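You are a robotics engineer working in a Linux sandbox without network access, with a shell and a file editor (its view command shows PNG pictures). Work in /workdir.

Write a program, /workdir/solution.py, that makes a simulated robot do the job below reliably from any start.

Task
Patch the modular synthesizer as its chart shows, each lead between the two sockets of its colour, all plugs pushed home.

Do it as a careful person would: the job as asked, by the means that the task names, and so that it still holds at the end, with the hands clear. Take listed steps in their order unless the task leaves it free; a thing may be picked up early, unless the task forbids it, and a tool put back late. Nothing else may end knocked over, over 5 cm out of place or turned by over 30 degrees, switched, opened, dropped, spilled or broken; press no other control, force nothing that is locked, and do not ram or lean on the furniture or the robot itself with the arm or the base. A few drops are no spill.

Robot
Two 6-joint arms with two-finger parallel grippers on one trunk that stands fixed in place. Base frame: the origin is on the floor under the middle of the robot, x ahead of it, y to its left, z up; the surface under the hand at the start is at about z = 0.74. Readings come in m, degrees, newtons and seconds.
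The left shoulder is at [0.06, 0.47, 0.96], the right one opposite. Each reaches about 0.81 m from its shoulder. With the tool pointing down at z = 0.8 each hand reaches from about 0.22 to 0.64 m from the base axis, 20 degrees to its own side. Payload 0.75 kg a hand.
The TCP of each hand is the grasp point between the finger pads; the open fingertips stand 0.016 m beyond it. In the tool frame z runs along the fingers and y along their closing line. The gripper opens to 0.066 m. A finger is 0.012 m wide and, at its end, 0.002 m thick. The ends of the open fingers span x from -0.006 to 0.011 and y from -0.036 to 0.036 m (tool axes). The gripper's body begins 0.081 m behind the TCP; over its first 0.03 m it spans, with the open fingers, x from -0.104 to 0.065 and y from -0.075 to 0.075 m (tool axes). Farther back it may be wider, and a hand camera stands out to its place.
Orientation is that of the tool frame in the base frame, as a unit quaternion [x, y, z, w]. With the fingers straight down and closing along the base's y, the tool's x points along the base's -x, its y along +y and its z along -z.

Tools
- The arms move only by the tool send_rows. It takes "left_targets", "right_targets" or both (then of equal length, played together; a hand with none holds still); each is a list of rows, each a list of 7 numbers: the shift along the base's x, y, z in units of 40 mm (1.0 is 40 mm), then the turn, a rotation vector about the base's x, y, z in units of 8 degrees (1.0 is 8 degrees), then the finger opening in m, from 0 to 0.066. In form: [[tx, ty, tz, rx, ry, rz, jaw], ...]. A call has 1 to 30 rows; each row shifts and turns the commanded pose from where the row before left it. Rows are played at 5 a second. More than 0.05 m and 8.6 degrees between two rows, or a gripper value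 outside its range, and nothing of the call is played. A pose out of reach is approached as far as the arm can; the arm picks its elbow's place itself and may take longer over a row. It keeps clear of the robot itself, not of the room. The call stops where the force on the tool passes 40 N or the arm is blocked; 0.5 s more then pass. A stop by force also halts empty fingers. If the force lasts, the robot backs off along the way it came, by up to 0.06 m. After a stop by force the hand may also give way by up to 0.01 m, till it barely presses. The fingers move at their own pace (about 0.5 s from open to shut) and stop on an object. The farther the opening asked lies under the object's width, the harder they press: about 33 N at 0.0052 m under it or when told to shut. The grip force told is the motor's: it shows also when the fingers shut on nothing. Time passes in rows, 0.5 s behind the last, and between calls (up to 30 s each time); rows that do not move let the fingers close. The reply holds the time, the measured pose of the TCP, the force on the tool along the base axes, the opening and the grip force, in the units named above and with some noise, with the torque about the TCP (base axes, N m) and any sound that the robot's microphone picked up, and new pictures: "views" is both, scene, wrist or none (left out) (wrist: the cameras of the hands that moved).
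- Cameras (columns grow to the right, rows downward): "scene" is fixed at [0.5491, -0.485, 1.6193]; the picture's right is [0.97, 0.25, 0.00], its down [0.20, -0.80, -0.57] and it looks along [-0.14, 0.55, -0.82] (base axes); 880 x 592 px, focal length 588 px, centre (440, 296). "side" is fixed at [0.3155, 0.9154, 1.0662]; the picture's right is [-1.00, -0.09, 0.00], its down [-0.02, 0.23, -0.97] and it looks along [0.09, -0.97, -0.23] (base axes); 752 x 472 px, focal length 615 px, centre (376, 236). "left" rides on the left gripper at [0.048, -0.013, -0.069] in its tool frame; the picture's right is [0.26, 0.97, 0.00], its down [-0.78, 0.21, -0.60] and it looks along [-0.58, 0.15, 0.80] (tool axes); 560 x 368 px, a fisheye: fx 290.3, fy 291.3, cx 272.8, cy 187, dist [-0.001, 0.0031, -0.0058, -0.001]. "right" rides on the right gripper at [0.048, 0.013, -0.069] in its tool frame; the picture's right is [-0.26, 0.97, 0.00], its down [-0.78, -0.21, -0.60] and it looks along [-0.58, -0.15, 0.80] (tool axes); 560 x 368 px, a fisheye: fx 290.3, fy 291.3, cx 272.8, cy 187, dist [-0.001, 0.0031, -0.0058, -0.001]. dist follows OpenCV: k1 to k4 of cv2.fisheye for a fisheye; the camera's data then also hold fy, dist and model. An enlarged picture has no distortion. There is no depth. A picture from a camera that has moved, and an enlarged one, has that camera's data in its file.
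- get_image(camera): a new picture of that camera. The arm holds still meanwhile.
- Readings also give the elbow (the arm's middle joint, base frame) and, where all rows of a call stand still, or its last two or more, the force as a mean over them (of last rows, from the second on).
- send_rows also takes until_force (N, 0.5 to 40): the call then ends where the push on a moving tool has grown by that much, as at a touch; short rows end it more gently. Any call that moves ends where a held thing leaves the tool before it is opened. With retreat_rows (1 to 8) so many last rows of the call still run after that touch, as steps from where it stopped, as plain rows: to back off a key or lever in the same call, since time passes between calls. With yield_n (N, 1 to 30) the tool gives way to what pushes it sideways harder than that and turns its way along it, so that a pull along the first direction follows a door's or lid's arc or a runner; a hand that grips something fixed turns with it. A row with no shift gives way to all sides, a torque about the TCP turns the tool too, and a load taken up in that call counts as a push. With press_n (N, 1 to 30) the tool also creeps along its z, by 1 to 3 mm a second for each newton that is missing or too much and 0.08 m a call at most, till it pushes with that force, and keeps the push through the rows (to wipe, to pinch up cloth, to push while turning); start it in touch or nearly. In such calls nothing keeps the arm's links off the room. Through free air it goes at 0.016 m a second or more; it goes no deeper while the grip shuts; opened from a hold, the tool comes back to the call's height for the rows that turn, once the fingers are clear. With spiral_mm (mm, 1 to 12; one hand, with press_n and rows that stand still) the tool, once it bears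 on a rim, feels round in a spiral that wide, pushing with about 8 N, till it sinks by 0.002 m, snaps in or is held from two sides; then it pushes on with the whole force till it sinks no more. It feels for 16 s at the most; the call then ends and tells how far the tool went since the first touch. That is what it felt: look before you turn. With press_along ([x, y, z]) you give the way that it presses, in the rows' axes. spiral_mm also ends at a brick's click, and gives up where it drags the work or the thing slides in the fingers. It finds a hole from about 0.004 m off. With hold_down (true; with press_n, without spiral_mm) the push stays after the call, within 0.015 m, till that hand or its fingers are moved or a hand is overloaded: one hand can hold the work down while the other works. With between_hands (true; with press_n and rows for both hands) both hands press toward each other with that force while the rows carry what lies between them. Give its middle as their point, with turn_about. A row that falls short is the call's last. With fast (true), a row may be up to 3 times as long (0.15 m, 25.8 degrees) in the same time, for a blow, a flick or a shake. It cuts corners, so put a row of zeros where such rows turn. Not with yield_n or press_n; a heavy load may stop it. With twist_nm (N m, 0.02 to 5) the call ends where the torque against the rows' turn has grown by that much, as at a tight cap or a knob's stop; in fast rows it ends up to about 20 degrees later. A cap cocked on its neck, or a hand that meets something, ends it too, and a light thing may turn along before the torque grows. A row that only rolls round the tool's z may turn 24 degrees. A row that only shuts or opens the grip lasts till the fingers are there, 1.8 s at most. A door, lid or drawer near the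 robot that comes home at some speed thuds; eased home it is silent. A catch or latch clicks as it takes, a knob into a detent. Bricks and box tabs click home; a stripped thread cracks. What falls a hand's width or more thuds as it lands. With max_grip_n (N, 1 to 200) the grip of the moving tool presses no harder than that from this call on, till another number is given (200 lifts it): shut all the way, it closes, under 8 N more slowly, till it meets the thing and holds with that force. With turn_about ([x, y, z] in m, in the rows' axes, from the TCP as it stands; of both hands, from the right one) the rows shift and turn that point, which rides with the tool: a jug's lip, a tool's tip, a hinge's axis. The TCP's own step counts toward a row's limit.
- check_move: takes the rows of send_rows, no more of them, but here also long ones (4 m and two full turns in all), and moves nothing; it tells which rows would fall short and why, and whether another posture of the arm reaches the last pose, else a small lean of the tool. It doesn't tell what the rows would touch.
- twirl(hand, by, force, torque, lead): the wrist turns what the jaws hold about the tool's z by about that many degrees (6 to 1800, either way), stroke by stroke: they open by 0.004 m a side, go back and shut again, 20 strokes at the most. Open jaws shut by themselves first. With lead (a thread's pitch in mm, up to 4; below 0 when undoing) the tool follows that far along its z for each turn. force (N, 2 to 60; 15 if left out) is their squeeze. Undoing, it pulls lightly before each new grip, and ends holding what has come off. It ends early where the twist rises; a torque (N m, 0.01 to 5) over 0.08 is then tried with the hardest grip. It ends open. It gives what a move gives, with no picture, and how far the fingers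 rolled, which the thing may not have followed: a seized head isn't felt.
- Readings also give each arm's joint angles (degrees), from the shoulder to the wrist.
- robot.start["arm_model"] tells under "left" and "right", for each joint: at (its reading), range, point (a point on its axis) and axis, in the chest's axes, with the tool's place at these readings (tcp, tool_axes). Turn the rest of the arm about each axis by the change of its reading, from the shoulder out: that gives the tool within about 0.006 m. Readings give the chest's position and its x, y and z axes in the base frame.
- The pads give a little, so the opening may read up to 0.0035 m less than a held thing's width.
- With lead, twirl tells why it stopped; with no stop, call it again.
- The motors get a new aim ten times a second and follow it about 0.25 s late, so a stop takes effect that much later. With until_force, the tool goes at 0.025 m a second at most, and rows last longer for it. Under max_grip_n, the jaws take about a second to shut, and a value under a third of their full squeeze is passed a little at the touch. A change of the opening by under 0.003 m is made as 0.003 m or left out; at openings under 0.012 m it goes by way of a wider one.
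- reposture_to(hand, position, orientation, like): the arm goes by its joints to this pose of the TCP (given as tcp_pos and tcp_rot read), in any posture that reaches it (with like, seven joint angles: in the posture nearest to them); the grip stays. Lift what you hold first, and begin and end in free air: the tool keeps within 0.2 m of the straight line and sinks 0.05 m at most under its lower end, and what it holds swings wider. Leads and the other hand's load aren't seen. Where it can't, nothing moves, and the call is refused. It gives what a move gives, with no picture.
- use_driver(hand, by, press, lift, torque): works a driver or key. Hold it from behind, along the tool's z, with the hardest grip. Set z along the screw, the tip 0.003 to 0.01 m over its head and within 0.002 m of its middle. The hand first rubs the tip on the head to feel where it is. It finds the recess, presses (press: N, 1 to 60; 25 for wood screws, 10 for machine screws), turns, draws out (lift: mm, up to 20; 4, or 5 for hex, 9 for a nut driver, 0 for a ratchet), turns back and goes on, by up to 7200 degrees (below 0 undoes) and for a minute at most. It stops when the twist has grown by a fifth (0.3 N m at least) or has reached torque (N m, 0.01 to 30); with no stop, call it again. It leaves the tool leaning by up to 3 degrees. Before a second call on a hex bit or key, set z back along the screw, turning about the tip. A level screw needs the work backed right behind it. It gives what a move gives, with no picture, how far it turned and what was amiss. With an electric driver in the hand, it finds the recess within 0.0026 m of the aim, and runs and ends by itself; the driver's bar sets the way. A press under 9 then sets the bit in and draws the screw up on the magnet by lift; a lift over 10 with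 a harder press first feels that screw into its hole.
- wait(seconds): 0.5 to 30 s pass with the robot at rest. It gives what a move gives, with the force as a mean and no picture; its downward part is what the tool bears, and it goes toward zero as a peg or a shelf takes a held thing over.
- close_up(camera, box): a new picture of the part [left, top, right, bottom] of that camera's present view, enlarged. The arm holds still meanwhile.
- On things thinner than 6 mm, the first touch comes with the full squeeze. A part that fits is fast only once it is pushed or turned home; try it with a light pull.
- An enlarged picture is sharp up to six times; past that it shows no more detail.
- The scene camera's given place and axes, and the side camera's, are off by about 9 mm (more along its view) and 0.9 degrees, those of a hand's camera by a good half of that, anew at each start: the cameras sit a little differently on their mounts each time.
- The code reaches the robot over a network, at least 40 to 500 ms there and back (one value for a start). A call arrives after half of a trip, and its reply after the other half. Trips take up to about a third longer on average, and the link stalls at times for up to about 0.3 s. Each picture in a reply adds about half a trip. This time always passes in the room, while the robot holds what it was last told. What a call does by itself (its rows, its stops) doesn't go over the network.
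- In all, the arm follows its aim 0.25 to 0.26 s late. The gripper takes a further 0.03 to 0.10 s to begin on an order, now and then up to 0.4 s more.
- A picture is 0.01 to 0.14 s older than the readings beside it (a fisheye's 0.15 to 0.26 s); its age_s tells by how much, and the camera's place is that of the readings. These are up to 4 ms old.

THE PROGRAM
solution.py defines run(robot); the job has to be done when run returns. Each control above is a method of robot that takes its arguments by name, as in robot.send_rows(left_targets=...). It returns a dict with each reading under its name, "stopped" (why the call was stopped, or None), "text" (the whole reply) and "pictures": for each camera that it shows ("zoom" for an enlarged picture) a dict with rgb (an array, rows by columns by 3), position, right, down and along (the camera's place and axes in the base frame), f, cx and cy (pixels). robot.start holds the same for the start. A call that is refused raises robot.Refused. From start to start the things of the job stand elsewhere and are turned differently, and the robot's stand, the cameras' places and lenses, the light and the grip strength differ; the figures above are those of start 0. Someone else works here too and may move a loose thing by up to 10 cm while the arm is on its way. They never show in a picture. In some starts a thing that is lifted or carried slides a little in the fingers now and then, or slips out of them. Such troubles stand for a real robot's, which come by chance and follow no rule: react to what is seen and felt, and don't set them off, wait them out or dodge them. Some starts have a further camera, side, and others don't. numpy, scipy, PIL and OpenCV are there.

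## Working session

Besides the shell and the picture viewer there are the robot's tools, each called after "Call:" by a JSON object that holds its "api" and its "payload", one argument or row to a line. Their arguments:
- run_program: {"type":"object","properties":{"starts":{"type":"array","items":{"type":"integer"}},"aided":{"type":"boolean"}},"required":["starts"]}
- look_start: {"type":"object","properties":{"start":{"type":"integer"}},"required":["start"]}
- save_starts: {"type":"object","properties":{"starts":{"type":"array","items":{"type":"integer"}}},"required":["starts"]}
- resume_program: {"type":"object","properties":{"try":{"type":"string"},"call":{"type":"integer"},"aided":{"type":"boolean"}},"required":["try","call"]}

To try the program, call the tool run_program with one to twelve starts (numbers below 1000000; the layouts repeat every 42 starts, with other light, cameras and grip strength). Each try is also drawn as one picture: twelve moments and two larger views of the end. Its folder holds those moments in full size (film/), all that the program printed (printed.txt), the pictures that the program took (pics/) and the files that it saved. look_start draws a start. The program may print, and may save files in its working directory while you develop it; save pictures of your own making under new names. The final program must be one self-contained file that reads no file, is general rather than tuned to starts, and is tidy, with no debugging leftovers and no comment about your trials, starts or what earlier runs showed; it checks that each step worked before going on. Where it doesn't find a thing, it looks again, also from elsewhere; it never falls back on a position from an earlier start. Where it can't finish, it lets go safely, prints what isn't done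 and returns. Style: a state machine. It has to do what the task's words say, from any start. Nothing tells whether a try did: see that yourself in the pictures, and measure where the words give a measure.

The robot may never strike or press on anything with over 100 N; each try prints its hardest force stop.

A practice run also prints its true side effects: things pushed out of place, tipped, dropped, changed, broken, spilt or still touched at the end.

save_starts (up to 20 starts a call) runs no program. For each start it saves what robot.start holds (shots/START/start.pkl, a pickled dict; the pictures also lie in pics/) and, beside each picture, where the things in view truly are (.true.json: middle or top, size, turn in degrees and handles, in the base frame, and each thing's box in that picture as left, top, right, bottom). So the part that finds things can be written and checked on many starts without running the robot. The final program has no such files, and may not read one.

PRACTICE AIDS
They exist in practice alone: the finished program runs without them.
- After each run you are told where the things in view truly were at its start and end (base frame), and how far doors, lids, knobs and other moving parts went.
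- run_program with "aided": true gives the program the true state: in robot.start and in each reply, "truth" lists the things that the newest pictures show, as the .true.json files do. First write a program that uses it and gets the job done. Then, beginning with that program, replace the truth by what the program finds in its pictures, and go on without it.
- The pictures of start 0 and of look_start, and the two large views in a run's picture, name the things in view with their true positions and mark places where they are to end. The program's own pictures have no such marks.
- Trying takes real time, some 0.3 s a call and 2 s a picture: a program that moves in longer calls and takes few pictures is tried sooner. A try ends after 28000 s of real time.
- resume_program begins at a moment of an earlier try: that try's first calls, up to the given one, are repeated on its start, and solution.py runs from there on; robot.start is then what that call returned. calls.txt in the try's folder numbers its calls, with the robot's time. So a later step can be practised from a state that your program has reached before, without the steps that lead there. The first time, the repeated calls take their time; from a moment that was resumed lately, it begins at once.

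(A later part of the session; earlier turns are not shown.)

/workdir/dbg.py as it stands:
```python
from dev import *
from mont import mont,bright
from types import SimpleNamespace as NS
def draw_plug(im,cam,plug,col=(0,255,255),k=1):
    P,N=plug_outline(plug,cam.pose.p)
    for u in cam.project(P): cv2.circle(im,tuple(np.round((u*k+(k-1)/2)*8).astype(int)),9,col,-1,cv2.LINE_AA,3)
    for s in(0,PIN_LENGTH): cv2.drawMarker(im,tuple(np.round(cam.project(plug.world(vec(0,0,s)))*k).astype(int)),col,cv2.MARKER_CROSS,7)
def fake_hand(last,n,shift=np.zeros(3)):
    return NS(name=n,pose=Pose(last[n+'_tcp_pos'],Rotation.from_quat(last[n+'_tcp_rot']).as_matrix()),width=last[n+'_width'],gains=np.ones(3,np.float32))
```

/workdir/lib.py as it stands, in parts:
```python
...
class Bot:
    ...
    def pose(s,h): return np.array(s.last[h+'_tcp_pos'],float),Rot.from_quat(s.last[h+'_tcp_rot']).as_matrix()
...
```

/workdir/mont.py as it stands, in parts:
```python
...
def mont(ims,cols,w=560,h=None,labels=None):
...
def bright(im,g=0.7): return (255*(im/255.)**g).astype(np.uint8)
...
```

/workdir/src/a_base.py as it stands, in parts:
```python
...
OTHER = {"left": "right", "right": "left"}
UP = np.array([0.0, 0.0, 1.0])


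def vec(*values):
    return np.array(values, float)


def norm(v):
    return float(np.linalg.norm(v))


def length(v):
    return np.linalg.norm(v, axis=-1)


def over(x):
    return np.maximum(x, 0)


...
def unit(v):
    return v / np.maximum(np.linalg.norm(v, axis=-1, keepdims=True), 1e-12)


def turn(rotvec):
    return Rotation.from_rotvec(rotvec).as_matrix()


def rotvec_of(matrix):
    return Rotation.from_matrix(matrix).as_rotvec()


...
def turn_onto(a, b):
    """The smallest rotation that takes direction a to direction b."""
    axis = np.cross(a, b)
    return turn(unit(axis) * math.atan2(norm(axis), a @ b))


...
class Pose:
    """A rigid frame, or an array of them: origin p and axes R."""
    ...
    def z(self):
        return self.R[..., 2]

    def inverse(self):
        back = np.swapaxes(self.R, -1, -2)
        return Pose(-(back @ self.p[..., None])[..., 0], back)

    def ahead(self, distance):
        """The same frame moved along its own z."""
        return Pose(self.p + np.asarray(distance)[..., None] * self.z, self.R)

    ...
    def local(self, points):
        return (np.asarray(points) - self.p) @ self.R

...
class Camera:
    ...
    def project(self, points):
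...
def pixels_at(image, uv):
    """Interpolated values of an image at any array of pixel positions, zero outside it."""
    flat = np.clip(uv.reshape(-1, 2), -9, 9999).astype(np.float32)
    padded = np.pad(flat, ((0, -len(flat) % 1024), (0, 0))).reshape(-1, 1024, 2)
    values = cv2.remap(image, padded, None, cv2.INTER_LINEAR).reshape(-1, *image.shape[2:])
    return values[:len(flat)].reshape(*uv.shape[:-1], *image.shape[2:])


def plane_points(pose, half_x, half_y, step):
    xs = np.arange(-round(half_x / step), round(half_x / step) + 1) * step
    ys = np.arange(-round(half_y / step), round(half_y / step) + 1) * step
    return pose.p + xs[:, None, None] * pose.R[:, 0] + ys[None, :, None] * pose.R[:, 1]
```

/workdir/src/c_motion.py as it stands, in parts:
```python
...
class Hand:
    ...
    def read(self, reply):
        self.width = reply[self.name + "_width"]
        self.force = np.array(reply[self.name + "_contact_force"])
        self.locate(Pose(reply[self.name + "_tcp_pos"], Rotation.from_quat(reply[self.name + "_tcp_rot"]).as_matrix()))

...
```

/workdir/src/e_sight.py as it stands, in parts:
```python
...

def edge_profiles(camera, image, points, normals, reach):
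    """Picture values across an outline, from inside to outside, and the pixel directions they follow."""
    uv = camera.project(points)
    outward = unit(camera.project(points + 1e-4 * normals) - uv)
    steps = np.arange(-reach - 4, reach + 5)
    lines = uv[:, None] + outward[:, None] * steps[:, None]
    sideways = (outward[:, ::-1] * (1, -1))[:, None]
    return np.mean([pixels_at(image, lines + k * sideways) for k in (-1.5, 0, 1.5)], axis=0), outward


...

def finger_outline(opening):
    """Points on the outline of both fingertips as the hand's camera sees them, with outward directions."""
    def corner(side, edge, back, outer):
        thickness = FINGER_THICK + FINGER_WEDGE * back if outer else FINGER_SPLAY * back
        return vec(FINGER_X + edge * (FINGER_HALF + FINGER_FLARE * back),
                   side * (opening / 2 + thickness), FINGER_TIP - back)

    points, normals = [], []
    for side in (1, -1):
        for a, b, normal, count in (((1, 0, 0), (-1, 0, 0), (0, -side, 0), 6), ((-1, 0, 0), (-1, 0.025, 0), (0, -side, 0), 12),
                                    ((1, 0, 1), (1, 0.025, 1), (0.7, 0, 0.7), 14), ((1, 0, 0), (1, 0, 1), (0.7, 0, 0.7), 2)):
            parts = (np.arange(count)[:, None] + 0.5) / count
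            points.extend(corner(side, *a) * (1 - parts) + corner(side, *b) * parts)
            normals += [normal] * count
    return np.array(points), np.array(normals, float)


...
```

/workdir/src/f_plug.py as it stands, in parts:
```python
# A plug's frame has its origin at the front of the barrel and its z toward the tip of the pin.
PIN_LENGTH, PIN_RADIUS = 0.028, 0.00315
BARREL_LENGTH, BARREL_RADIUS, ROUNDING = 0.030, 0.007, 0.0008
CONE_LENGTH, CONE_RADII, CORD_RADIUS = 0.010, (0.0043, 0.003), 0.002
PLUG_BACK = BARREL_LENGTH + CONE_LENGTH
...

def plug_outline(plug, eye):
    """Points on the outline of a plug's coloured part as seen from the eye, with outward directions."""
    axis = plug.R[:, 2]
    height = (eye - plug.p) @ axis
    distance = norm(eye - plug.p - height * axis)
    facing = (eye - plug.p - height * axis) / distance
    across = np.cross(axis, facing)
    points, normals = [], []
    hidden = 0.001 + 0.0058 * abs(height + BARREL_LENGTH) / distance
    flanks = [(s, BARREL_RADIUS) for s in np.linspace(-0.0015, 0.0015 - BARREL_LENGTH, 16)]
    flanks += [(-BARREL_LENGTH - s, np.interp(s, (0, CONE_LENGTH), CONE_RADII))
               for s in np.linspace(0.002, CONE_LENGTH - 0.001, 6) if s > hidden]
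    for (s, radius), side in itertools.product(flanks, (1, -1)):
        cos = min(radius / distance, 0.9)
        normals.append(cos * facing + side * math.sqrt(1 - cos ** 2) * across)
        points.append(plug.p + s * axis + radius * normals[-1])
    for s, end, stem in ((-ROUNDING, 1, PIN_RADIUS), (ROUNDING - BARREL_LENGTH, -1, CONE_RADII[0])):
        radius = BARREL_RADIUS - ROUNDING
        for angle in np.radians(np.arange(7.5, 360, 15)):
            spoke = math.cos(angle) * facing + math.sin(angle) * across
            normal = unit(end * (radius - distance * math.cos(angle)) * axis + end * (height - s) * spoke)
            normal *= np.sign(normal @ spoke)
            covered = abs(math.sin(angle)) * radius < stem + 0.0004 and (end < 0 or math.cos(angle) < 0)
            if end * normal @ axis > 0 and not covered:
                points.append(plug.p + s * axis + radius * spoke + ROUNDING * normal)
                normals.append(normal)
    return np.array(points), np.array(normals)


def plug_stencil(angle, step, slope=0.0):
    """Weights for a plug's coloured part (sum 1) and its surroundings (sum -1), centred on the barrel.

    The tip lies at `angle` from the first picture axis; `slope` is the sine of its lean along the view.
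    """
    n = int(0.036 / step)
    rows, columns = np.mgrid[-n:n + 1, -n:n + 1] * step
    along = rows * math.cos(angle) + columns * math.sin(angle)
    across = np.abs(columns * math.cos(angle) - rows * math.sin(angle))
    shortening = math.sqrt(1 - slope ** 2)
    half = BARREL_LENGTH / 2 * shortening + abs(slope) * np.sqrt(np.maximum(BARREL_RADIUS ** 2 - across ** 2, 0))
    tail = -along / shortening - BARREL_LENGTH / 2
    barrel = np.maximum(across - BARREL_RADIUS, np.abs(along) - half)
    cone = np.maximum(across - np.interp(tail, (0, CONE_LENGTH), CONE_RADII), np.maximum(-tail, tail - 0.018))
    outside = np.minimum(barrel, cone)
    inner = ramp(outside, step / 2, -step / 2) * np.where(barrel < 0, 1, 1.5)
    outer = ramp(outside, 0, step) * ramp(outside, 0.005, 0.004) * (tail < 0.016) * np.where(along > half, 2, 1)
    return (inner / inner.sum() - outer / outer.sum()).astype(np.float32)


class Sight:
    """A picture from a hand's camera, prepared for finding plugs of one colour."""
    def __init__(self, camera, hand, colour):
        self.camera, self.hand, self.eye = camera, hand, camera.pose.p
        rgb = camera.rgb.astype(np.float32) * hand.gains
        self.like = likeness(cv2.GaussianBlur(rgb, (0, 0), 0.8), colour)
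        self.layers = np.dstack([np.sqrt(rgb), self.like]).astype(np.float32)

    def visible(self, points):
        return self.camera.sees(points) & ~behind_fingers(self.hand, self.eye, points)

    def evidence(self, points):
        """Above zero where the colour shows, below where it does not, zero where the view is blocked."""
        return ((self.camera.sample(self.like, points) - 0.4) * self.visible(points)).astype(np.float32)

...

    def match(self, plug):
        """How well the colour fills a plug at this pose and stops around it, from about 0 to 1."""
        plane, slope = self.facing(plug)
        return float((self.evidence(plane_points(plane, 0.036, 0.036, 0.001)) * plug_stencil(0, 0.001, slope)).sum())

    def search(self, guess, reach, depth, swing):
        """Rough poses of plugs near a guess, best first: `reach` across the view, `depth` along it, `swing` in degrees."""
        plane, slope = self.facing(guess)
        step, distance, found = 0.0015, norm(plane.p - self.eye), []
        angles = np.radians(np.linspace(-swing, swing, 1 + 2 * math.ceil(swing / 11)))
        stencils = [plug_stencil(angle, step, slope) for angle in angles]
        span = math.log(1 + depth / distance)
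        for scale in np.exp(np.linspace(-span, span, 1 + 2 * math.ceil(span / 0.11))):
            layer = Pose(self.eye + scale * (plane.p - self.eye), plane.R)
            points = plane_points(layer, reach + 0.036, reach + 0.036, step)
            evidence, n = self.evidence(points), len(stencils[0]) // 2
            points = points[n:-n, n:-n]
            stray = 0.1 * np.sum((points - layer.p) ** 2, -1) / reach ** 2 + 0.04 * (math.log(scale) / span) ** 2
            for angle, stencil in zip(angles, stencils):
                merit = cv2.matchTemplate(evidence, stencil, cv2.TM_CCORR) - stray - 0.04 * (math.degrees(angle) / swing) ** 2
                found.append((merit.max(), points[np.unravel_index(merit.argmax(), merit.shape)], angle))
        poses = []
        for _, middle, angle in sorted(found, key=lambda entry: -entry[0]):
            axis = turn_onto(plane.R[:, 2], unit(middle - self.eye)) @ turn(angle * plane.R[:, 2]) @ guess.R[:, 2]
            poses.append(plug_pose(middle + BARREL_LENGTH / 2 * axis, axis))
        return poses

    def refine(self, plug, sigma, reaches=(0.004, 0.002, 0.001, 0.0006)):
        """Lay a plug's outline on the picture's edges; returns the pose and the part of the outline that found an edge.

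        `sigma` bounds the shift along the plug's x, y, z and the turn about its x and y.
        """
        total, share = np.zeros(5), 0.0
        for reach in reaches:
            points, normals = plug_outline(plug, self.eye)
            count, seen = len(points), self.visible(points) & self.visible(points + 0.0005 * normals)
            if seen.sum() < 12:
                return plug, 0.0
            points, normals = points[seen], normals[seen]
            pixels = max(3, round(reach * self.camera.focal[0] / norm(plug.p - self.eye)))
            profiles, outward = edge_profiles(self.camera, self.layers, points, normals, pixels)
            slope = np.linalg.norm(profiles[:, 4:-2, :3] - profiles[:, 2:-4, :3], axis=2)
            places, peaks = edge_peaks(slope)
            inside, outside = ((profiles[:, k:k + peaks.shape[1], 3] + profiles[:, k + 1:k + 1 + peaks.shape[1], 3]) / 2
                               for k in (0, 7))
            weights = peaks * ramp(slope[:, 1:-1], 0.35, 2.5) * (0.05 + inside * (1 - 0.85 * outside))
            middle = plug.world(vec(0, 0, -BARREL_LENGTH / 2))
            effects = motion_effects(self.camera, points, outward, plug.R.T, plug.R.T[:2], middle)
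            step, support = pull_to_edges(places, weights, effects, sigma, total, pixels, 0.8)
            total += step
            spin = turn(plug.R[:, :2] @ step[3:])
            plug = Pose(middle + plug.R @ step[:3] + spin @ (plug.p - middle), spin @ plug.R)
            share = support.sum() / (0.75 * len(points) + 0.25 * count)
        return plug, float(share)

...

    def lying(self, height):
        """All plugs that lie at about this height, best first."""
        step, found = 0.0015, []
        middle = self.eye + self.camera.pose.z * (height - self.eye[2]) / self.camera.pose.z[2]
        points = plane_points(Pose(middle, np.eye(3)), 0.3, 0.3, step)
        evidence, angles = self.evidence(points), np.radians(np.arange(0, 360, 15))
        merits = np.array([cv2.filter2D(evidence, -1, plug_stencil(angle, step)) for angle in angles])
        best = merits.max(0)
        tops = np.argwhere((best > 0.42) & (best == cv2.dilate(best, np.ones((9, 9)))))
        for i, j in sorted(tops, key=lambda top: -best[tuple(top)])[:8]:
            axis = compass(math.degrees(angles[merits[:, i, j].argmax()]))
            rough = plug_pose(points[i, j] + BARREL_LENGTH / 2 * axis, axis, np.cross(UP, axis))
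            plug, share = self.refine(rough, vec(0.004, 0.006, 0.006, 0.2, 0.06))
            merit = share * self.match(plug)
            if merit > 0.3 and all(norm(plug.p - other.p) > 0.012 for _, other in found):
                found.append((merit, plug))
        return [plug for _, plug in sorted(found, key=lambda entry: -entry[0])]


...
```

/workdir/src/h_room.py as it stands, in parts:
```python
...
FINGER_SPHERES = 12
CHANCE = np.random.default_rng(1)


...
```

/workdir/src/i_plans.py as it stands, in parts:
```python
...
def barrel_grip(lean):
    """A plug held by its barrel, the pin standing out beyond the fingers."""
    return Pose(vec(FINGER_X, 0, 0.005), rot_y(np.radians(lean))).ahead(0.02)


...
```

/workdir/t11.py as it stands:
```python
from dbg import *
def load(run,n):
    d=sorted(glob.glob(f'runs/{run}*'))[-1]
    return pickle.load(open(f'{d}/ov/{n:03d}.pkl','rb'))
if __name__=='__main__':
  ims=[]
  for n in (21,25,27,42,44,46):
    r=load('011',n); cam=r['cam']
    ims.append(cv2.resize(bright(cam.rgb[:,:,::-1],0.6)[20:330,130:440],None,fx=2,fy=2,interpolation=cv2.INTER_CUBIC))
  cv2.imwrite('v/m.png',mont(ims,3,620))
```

View /workdir/v/m.png

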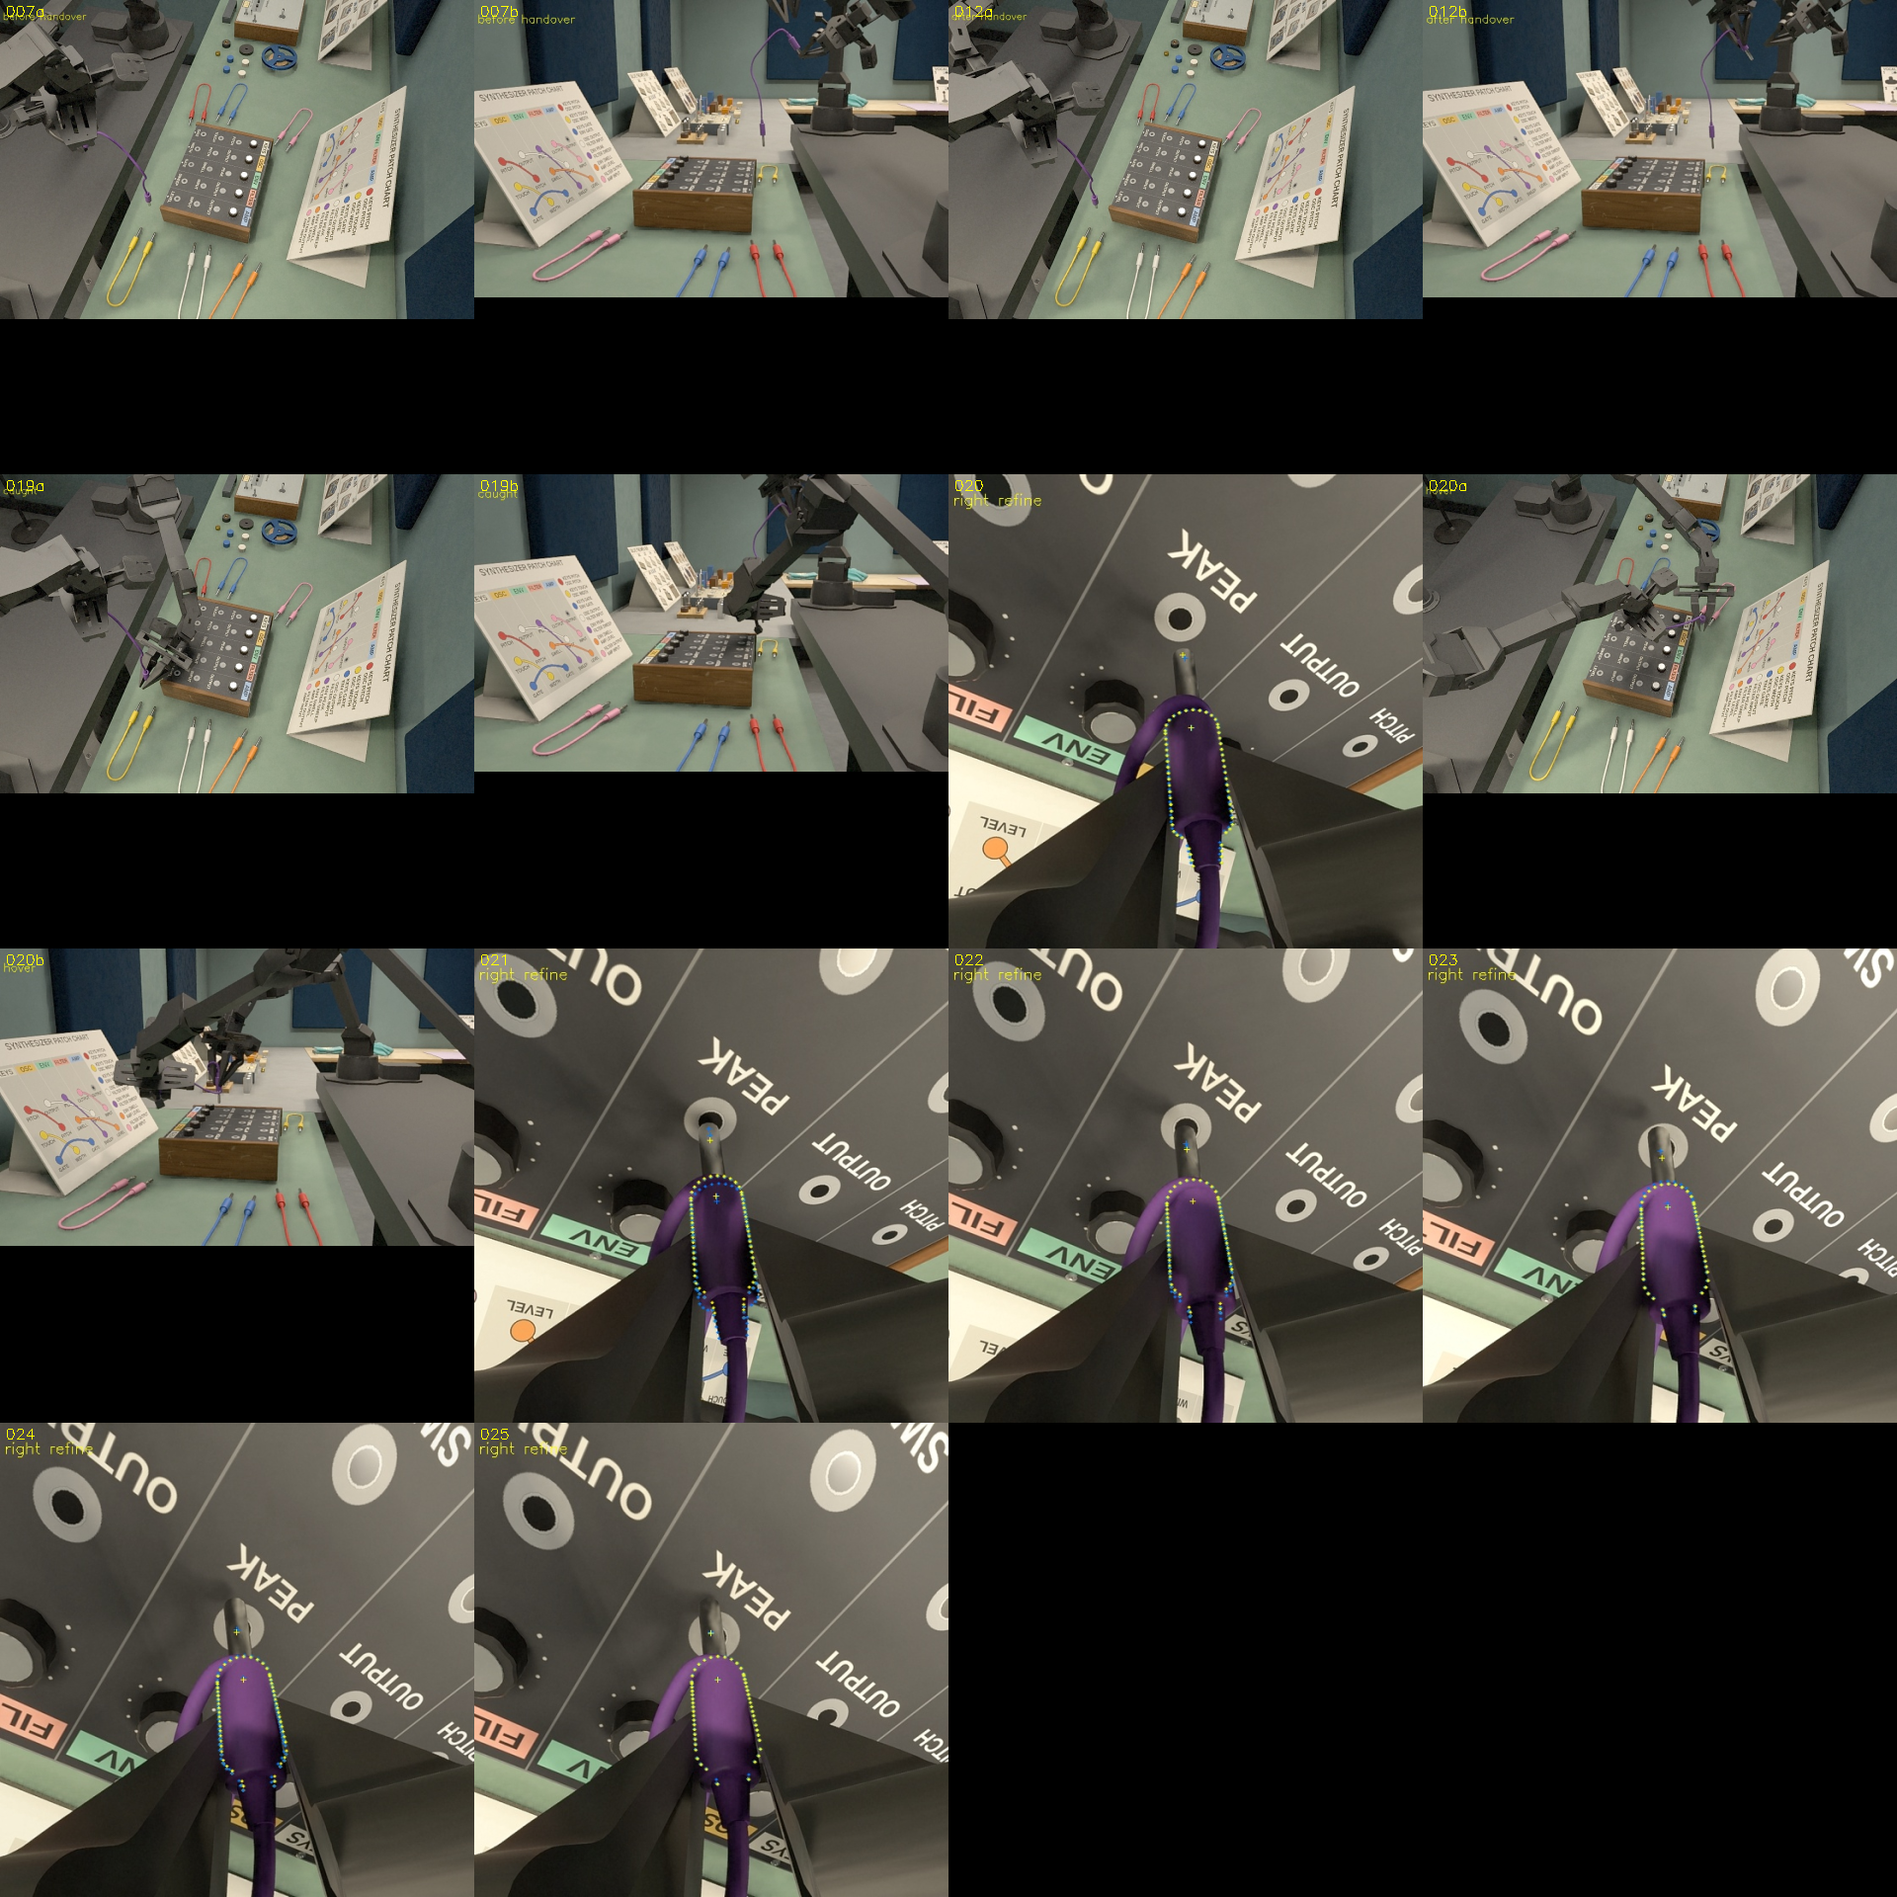

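```bash
cd /workdir && cp -r src src_old && python3 - <<'E'
p='src/e_sight.py'; s=open(p).read()
a=s.index("def edge_profiles("); b=s.index("def finger_outline(")
s=s[:a]+'''class Edges:
    """The edges in a picture, and the means to lay a model's outline on them."""

    def __init__(self, camera):
        self.camera = camera
        image = cv2.GaussianBlur(np.sqrt(camera.rgb.astype(np.float32) + 6), (0, 0), 0.9)
        slope = (cv2.Sobel(image, -1, 1, 0) + 1j * cv2.Sobel(image, -1, 0, 1)) / 8
        square = (slope ** 2).mean(2)
        self.squares = cv2.GaussianBlur(np.dstack([square.real, square.imag]).astype(np.float32), (0, 0), 0.7)
        self.grain = max(0.02, 1.5 * float(np.median(np.sqrt(length(self.squares)))))

    def pull(self, poses, points, tangents, shown, pivot, stiffness, so_far, reach):
        """One step that lays outlines on their likeliest edges within `reach` pixels, and each point's support.

        The step is a shift and a turn about the pivot, in the poses' own axes; the poses may be many.
        """
        uv = self.camera.project(points)
        along = self.camera.project(points + 1e-4 * tangents) - uv
        normal = unit(along[..., ::-1] * (1, -1))
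        steps = np.arange(-reach - 1, reach + 2)
        squares = pixels_at(self.squares, uv[..., None, :] + normal[..., None, :] * steps[:, None])
        doubled = np.stack([normal[..., 0] ** 2 - normal[..., 1] ** 2, 2 * normal[..., 0] * normal[..., 1]], -1)
        strength = np.sqrt(over(3 * (squares * doubled[..., None, :]).sum(-1) - 2 * length(squares)))
        before, middle, after = strength[..., :-2], strength[..., 1:-1], strength[..., 2:]
        places = steps[1:-1] + np.clip(0.5 * (before - after) / np.minimum(before - 2 * middle + after, -1e-6), -0.5, 0.5)
        weights = ((middle > before) & (middle >= after) & shown[..., None]) * over(1 - self.grain / (middle + 1e-9)) ** 2
        axes = np.moveaxis(poses.R, -1, 0)[..., None, :]
        motions = np.concatenate([np.broadcast_to(axes, (3, *points.shape)), np.cross(axes, points - pivot[..., None, :])])
        effects = np.moveaxis(((self.camera.project(points + 1e-5 * motions) - uv) * normal).sum(-1), 0, -1) / 1e-5
        step = np.zeros_like(so_far)
        for spread in np.maximum(np.geomspace(reach / 2, reach / 5, 3), 0.8):
            odds = weights * np.exp(-0.5 * ((places - effects @ step[..., None]) / spread) ** 2)
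            total = odds.sum(-1) + 1e-9
            tug = np.swapaxes(effects * (total / (total + 0.15))[..., None], -1, -2) / (4 * spread ** 2)
            aims = (odds * places).sum(-1) / total
            step = np.linalg.solve(tug @ effects + stiffness, tug @ aims[..., None] - stiffness @ so_far[..., None])[..., 0]
        return step, odds.max(-1)


def nudged(pose, step, pivot):
    """A pose shifted, and turned about a pivot, by a step in its own axes."""
    centre = Pose(pivot, pose.R)
    return centre @ Pose(step[..., :3], turn(step[..., 3:])) @ centre.inverse() @ pose


'''+s[b:]
open(p,'w').write(s)

p='src/f_plug.py'; s=open(p).read()
a=s.index("def plug_outline("); b=s.index("def plug_stencil(")
s=s[:a]+'''def outline_table():
    """Where a plug can show edges: rows of place along it, radius, taper, and angle round it or side of a flank."""
    taper = (CONE_RADII[0] - CONE_RADII[1]) / CONE_LENGTH
    flanks = [(s, PIN_RADIUS, 0) for s in np.linspace(0.002, PIN_LENGTH - 0.003, 10)]
    flanks += [(-s, BARREL_RADIUS, 0) for s in np.linspace(0.001, BARREL_LENGTH - 0.001, 13)]
    flanks += [(-BARREL_LENGTH - s, CONE_RADII[0] - taper * s, taper) for s in np.linspace(0.002, CONE_LENGTH - 0.001, 4)]
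    rims = [(s, radius, 0, math.tau * (k + 0.5) / count) for s, radius, count in
            ((PIN_LENGTH, TIP_RADIUS, 8), (0, BARREL_RADIUS, 22), (-BARREL_LENGTH, BARREL_RADIUS, 22)) for k in range(count)]
    table = np.array([(*flank, side) for flank in flanks for side in (1, -1)] + rims)
    return *table.T, np.arange(len(table)) < 2 * len(flanks)


OUTLINE = outline_table()


def plug_outline(plugs, eye):
    """Points on the edges of plugs as seen from the eye, the edges' directions, and which points the plug does not hide."""
    s, radius, taper, angle, flank = OUTLINE
    height = ((eye - plugs.p) * plugs.z).sum(-1, keepdims=True)
    facing = eye - plugs.p - height * plugs.z
    distance = length(facing)[..., None]
    axes = np.stack([facing / distance, np.cross(plugs.z, facing / distance), plugs.z], -2)
    angle = np.where(flank, angle * np.arccos(np.clip((radius + taper * (height - s)) / distance, -0.9, 0.9)), angle)
    cos, sin = np.cos(angle), np.sin(angle)
    x, y = radius * cos, radius * sin
    tangents = np.stack([np.where(flank, taper * cos, -sin), np.where(flank, taper * sin, cos), flank + 0 * x], -1)
    nearest = (x * (x - distance) + y * y) / ((x - distance) ** 2 + y * y)
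    shown = np.ones(x.shape, bool)
    for ends, girth in (((0, PIN_LENGTH - 0.002), PIN_RADIUS), ((-BARREL_LENGTH, 0), BARREL_RADIUS),
                        ((-PLUG_BACK - 0.01, -BARREL_LENGTH), CONE_RADII[1]), ((0, PIN_LENGTH), TIP_RADIUS)):
        enter, leave = np.sort([np.clip((end - s) / (height - s + 1e-9), 0, 1) for end in ends], axis=0)
        t = np.clip(nearest, enter, leave)
        shown &= (leave - enter < 1e-4) | (np.hypot(x + t * (distance - x), y - t * y) > girth - 0.00005)
    return plugs.p[..., None, :] + np.stack([x, y, s + 0 * x], -1) @ axes, tangents @ axes, shown


'''+s[b:]
s=s.replace("PIN_LENGTH, PIN_RADIUS = 0.028, 0.00315\nBARREL_LENGTH, BARREL_RADIUS, ROUNDING = 0.030, 0.007, 0.0008","PIN_LENGTH, PIN_RADIUS, TIP_RADIUS = 0.028, 0.00315, 0.002\nBARREL_LENGTH, BARREL_RADIUS = 0.030, 0.007")
s=s.replace('''        self.layers = np.dstack([np.sqrt(rgb), self.like]).astype(np.float32)
''','''        self.edges = Edges(camera)
''')
a=s.index("    def refine("); b=s.index("    def lying(")
s=s[:a]+'''    def settle(self, guess, sigma, starts=()):
        """The plug whose outline lies best on the picture's edges, and its merit from about 0 to 1.

        `sigma` tells how far it may be from the guess: along the plug's x, y, z, and in degrees about its x and y.
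        """
        sigma, middle = np.r_[sigma[:3], np.radians(sigma[3:]), 1e-3], guess.ahead(-BARREL_LENGTH / 2)
        seeds = [np.r_[middle.local(start.ahead(-BARREL_LENGTH / 2).p), rotvec_of(turn_onto(UP, start.z @ guess.R))]
                 for start in starts or [guess]]
        scatter = np.minimum(sigma, vec(0.002, 0.002, 0.002, 0.2, 0.2, 0) if starts else sigma)
        steps = np.vstack([seeds, np.resize(seeds, (40, 6)) + CHANCE.normal(size=(40, 6)) * scatter])
        pixels_per_metre = self.camera.focal[0] / norm(middle.p - self.eye)
        for reach, keep in ((0.0025, 60), (0.0015, 16), (0.001, 8), (0.0006, 5), (0.0005, 1)):
            plugs = nudged(guess, steps, middle.p)
            points, tangents, shown = plug_outline(plugs, self.eye)
            shown &= self.visible(points)
            step, support = self.edges.pull(Pose(plugs.p, np.broadcast_to(guess.R, plugs.R.shape)), points, tangents, shown,
                                            plugs.ahead(-BARREL_LENGTH / 2).p, np.diag(sigma ** -2), steps,
                                            max(3, round(reach * pixels_per_metre)))
            merits = (support - 0.2 * shown).sum(1) / 60 + 0.5 * self.colouring(plugs)
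            steps = steps + step
            order = np.argsort(0.01 * ((steps / sigma) ** 2).sum(1) - merits)[:keep]
            steps, merit = steps[order], float(merits[order[0]])
        return nudged(guess, steps[0], middle.p), merit

    def colouring(self, plugs):
        """How well the colour fills the barrels of plugs and stops around them, from about 0 to 1."""
        across = unit(np.cross(plugs.z, plugs.p - self.eye))
        inside = [(s, side) for s in np.linspace(-0.027, -0.003, 5) for side in (-0.0045, 0, 0.0045)]
        outside = [(s, side) for s in (-0.024, -0.015, -0.006, 0.014) for side in (-0.0095, 0.0095)] + [(0.014, 0), (0.022, 0)]
        means = [self.evidence(plugs.p[..., None, :] + np.array(spots) @ np.stack([plugs.z, across], -2)).mean(-1)
                 for spots in (inside, outside)]
        return means[0] - means[1]

    def find(self, guess, reach, depth=0.02, swing=20):
        """The plug near a guess, or None where the picture shows none."""
        spread = max(reach, depth) / 2
        plug, merit = self.settle(guess, vec(spread, spread, spread, swing / 2, swing / 2), self.search(guess, reach, depth, swing)[:6])
        self.merit = merit
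        return plug if merit > 0.45 and self.colouring(plug) > 0.15 else None

'''+s[b:]
s=s.replace('''            plug, share = self.refine(rough, vec(0.004, 0.006, 0.006, 0.2, 0.06))
            merit = share * self.match(plug)
            if merit > 0.3 and''','''            plug, merit = self.settle(rough, vec(0.004, 0.004, 0.004, 10, 4), [rough])
            if merit > 0.45 and''')
a=s.index("    def match("); b=s.index("    def search(")
s=s[:a]+s[b:]
open(p,'w').write(s)
p='src/h_room.py'; s=open(p).read()
s=s.replace("CHANCE = np.random.default_rng(1)\n","")
open(p,'w').write(s)
p='src/a_base.py'; s=open(p).read()
s=s.replace("UP = np.array([0.0, 0.0, 1.0])\n","UP = np.array([0.0, 0.0, 1.0])\nCHANCE = np.random.default_rng(1)\n")
open(p,'w').write(s)
p='dbg.py'; s=open(p).read()
s=s.replace("P,N=plug_outline(plug,cam.pose.p)","P,T,S=plug_outline(plug,cam.pose.p); P=P[S]").replace("for s in(0,PIN_LENGTH)","for s in(PIN_LENGTH,)")
open(p,'w').write(s)
E
cat > t13.py <<'E'
from t11 import *
ims=[]
for run,ns in(('012',(13,14,15,16,17,8,9,10,2,4)),('013',(20,21,22,24,25)),('011',(21,25,26,27,44))):
  for n in ns:
    r=load(run,n); cam=r['cam']; hand=r['hand']; name,a,k,res=r['calls'][0]
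    s=Sight(cam,hand,r['colour']); t=time.time()
    if name=='find': pl=s.find(*a,**k); m=s.merit
    else: pl,m=s.settle(hand.pose@barrel_grip(27),vec(0.003,0.0007,0.003,2,10))
    t=time.time()-t
    im=bright(cam.rgb[:,:,::-1],0.6).copy()
    if pl is not None:
        draw_plug(im,cam,pl); h=hand.pose.inverse()@pl
        print(run,n,name,round(m,2),round(float(s.colouring(pl)),2),(pl.p*1e3).round(1),pl.z.round(2),(h.p*1e3).round(1),np.degrees(np.arctan2(h.z[:2],h.z[2])).round(1),round(t,2),round(s.edges.grain,3))
    ims.append(im)
cv2.imwrite('v/m.png',mont(ims,5,400))
E
python3 t13.py
```

```text
012 13 find 0.94 0.84 [ 293.6 -144.1  867.5] [-0.09  0.03 -1.  ] [-12.9  34.8  78.5] [ 64.8 -11.8] 0.1 0.053
012 14 find 1.18 1.0 [ 293.6 -141.8  868. ] [-0.09  0.03 -1.  ] [-14.2   0.1  38.1] [68.6 -2.7] 0.07 0.049
012 15 find 0.81 0.65 [ 292.2 -143.7  869.5] [-0.09  0.03 -1.  ] [-12.7   1.7  -6.9] [75.  -2.2] 0.06 0.051
012 16 find 0.7 0.7 [ 292.3 -143.4  869.7] [-0.09  0.03 -1.  ] [-2.6 -7.3 -9. ] [71.5 -4.3] 0.05 0.049
012 17 find 0.65 0.78 [ 292.  -151.1  878. ] [-0.09  0.08 -0.99] [-8.8 -3.8 -3.4] [ 77.5 -15. ] 0.07 0.049
012 8 find 1.08 1.0 [ 220.7 -151.  1082.7] [-0.58 -0.04 -0.82] [11.8 -0.1 77.9] [26.7  3.6] 0.06 0.038
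012 9 find 1.01 1.0 [ 220.6 -151.7 1082.2] [-0.58 -0.04 -0.82] [11.8 -1.7 46. ] [24.8  0.6] 0.06 0.038
012 10 find 0.95 1.0 [ 220.8 -152.2 1082.1] [-0.57 -0.03 -0.82] [11.1 -0.1 23.5] [24.7  0.7] 0.07 0.043
012 2 find 0.93 1.0 [492.1 257.1 743.6] [ 0.14 -0.99 -0.  ] [20.1 -0.3 64.4] [-85.1  -8.8] 0.07 0.035
012 4 find 0.74 1.0 [492.  256.6 744.3] [ 0.13 -0.99  0.05] [21.1  0.8  8.8] [-88.  -20.7] 0.07 0.042
013 20 refine 0.54 0.66 [456.8  16.2 854.6] [-0.03 -0.04 -1.  ] [11.6  0.  23.7] [28.   1.4] 0.04 0.039
013 21 refine 0.51 0.61 [455.   13.6 844.8] [-0.01 -0.01 -1.  ] [11.6 -0.  23.6] [27.8  1. ] 0.04 0.04
013 22 refine 0.48 0.67 [454.3  13.5 852.2] [-0.13 -0.12 -0.98] [12.   0.1 22.9] [27.6  0.9] 0.04 0.038
013 24 refine 0.53 0.68 [453.5  13.4 847.3] [-0.21 -0.19 -0.96] [11.2  0.  23. ] [26.6  0.5] 0.04 0.039
013 25 refine 0.55 0.7 [453.9  12.9 841.5] [-0.24 -0.2  -0.95] [11.4 -0.  23.5] [28.2  1. ] 0.04 0.039
011 21 refine 0.44 0.31 [451.6  15.7 856. ] [-0.02 -0.02 -1.  ] [11.8  0.1 20.1] [27.4  0.8] 0.05 0.04
011 25 refine 0.45 0.31 [460.8  18.  843.4] [-0.01 -0.03 -1.  ] [12.7  0.  19.9] [30.3  0.3] 0.05 0.042
011 26 refine 0.51 0.51 [463.4  20.1 842.6] [-0.08 -0.09 -0.99] [13.8 -0.1 19.4] [39.6  0.7] 0.05 0.043
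011 27 refine 0.3 0.59 [470.   26.5 836.5] [ 0.1   0.07 -0.99] [15.3 -0.5 21.6] [32.2 -2.5] 0.05 0.046
011 44 refine 0.52 0.39 [349.4 -32.  844.4] [ 0.   -0.02 -1.  ] [12.7  0.2 22.4] [28.9  0.4] 0.05 0.043
```

View /workdir/v/m.png

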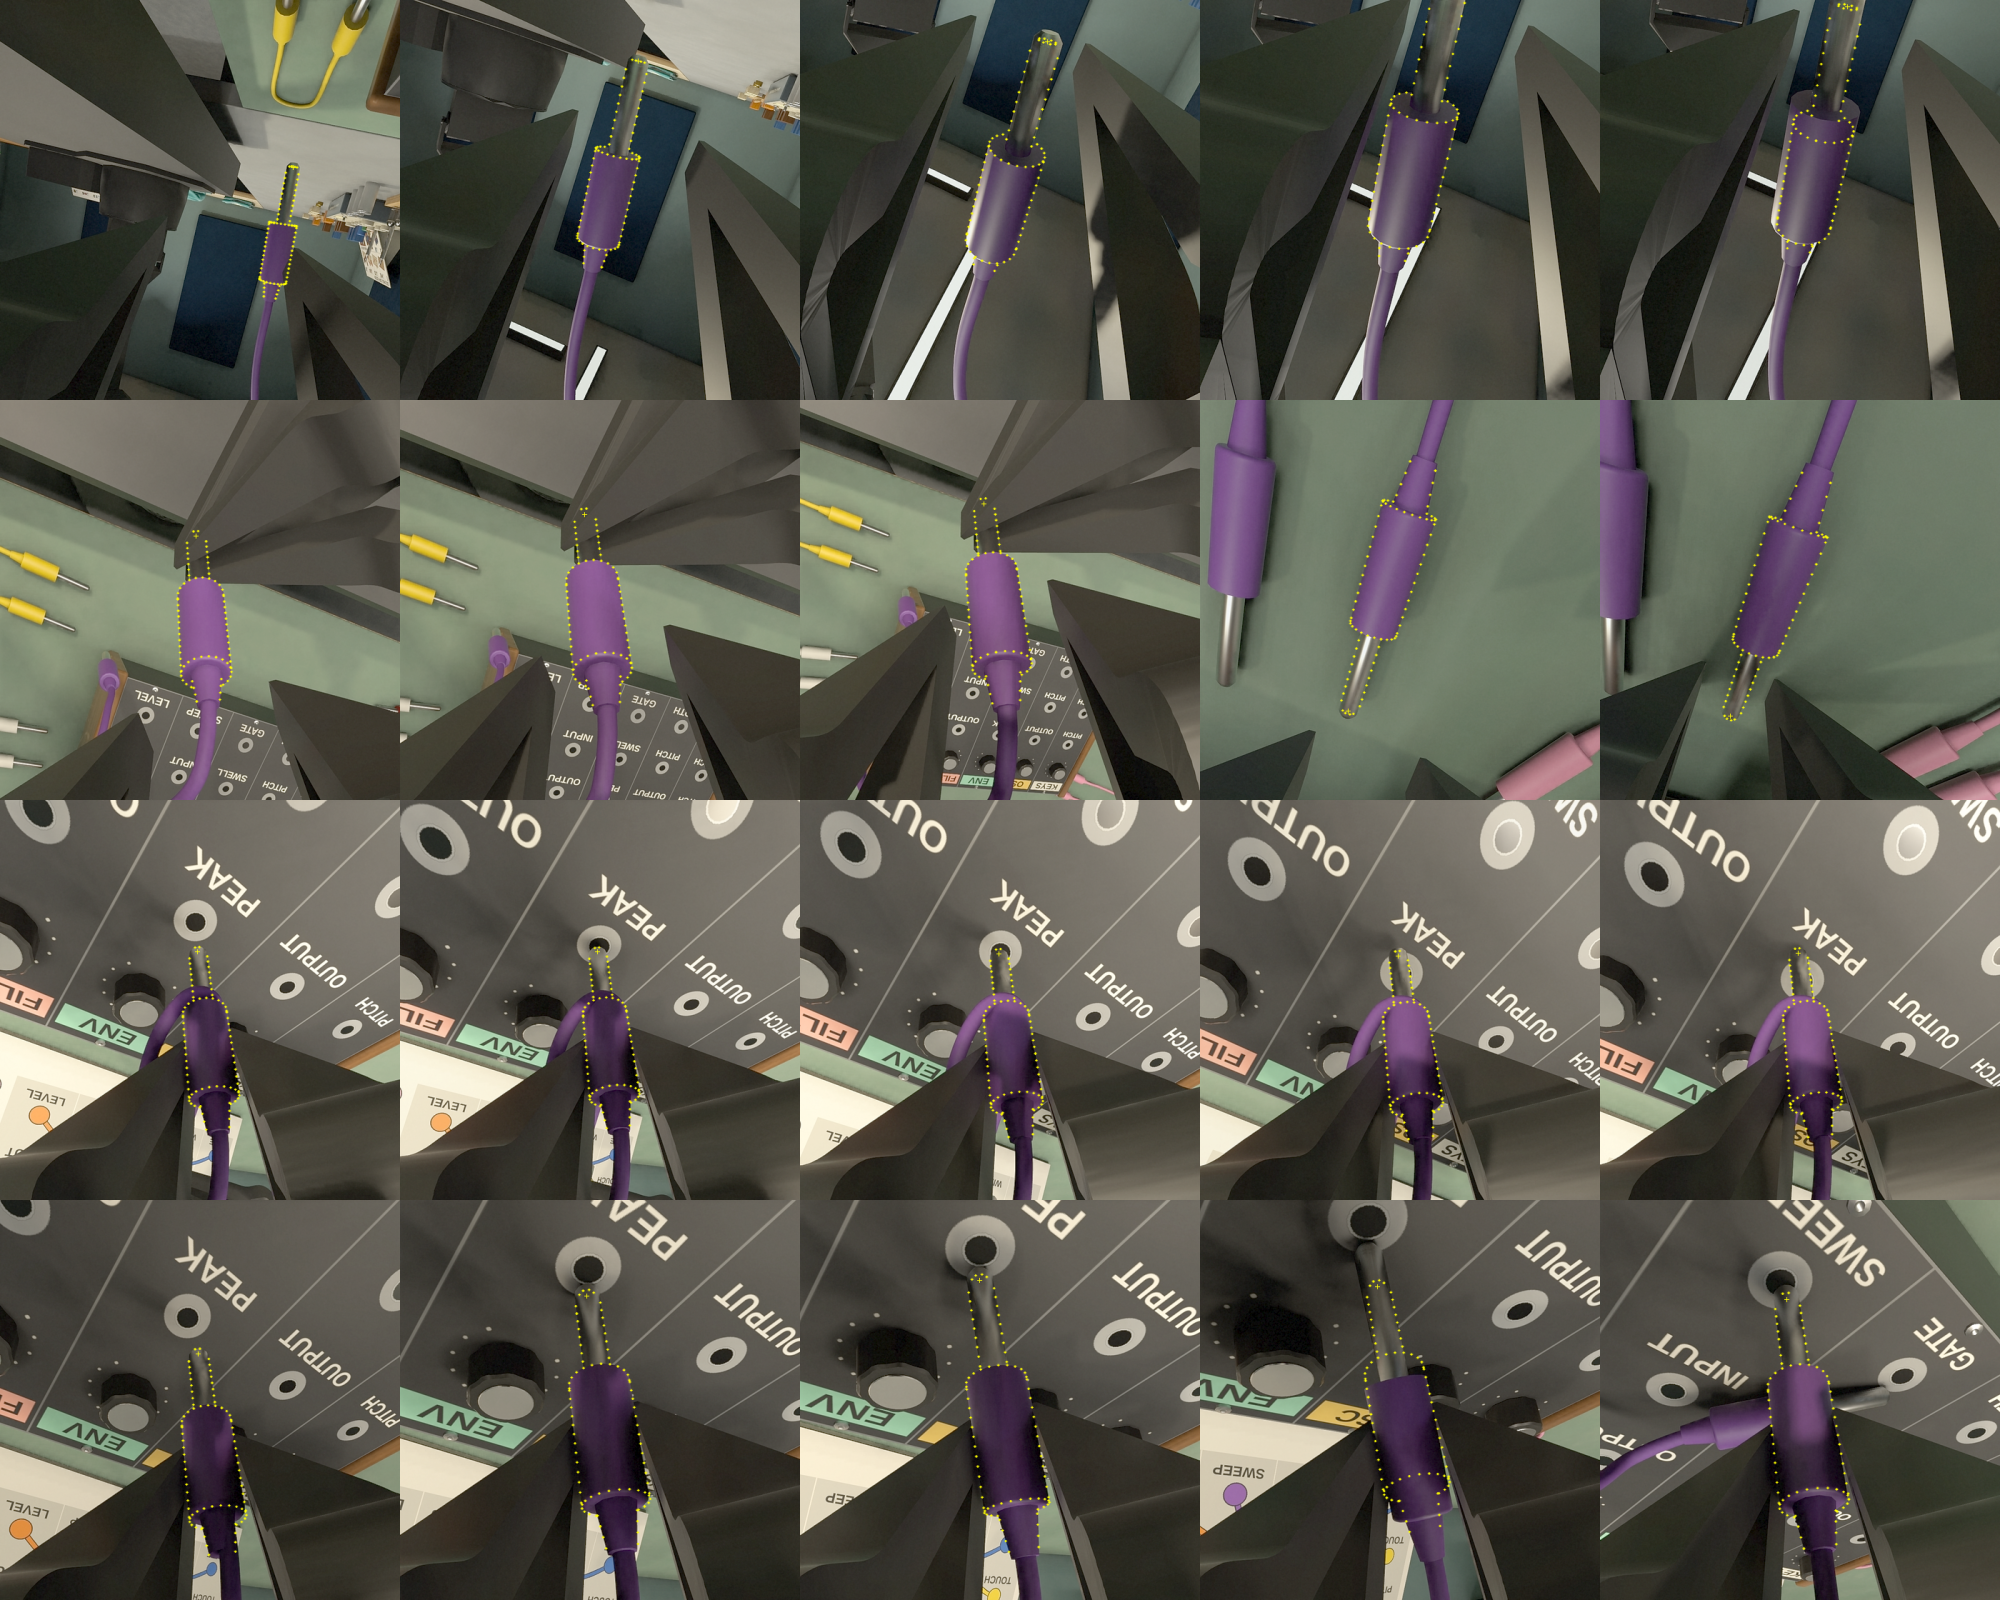

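```bash
cd /workdir && cat > t14.py <<'E'
from t11 import *
ims=[]
for run,n in(('012',2),('012',3),('012',4),('012',14),('012',15),('012',5)):
    r=load(run,n); cam=r['cam']; hand=r['hand']; name,a,k,res=r['calls'][0]
    s=Sight(cam,hand,r['colour'])
    pl=s.find(*a,**k) if name=='find' else s.settle(a[0],vec(.002,.002,.002,3,5))[0]
    y=unit(np.cross(pl.z,pl.p-s.eye)); pts=plane_points(Pose(pl.ahead(-0.006).p,np.c_[y,pl.z,np.cross(y,pl.z)]),0.0085,0.044,0.00005)
    im=cv2.remap(bright(cam.rgb[:,:,::-1],0.6),cam.project(pts).astype(np.float32),None,cv2.INTER_CUBIC)
    for mm in range(-50,39,2):
        x=int((mm+50)*20); cv2.line(im,(x,0),(x,12 if mm%10 else 25),(0,255,255),1)
        if mm%10==0: cv2.putText(im,str(mm),(x+3,28),0,0.5,(0,255,255),1)
    for rr,x0,x1 in((7,-30,0),(3.15,0,28),(2,28,34),(4.3,-34,-30),(3,-44,-38)):
        for sg in(1,-1):
            for x in range(x0,x1+1): cv2.circle(im,((x+50)*20,int(170+sg*rr*20)),1,(0,0,255),-1)
    print(n,np.degrees(np.arcsin(unit(pl.p-s.eye)@pl.z)).round(),norm(pl.p-s.eye))
    ims.append(im)
cv2.imwrite('v/m.png',np.vstack(ims))
E
python3 t14.py
```

```text
2 18.0 0.13862935254534706
3 22.0 0.1031861350903581
4 30.0 0.08804547211749227
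14 -10.0 0.12747019338474608
15 -31.0 0.0918325946431352
5 26.0 0.08540034772715256
```

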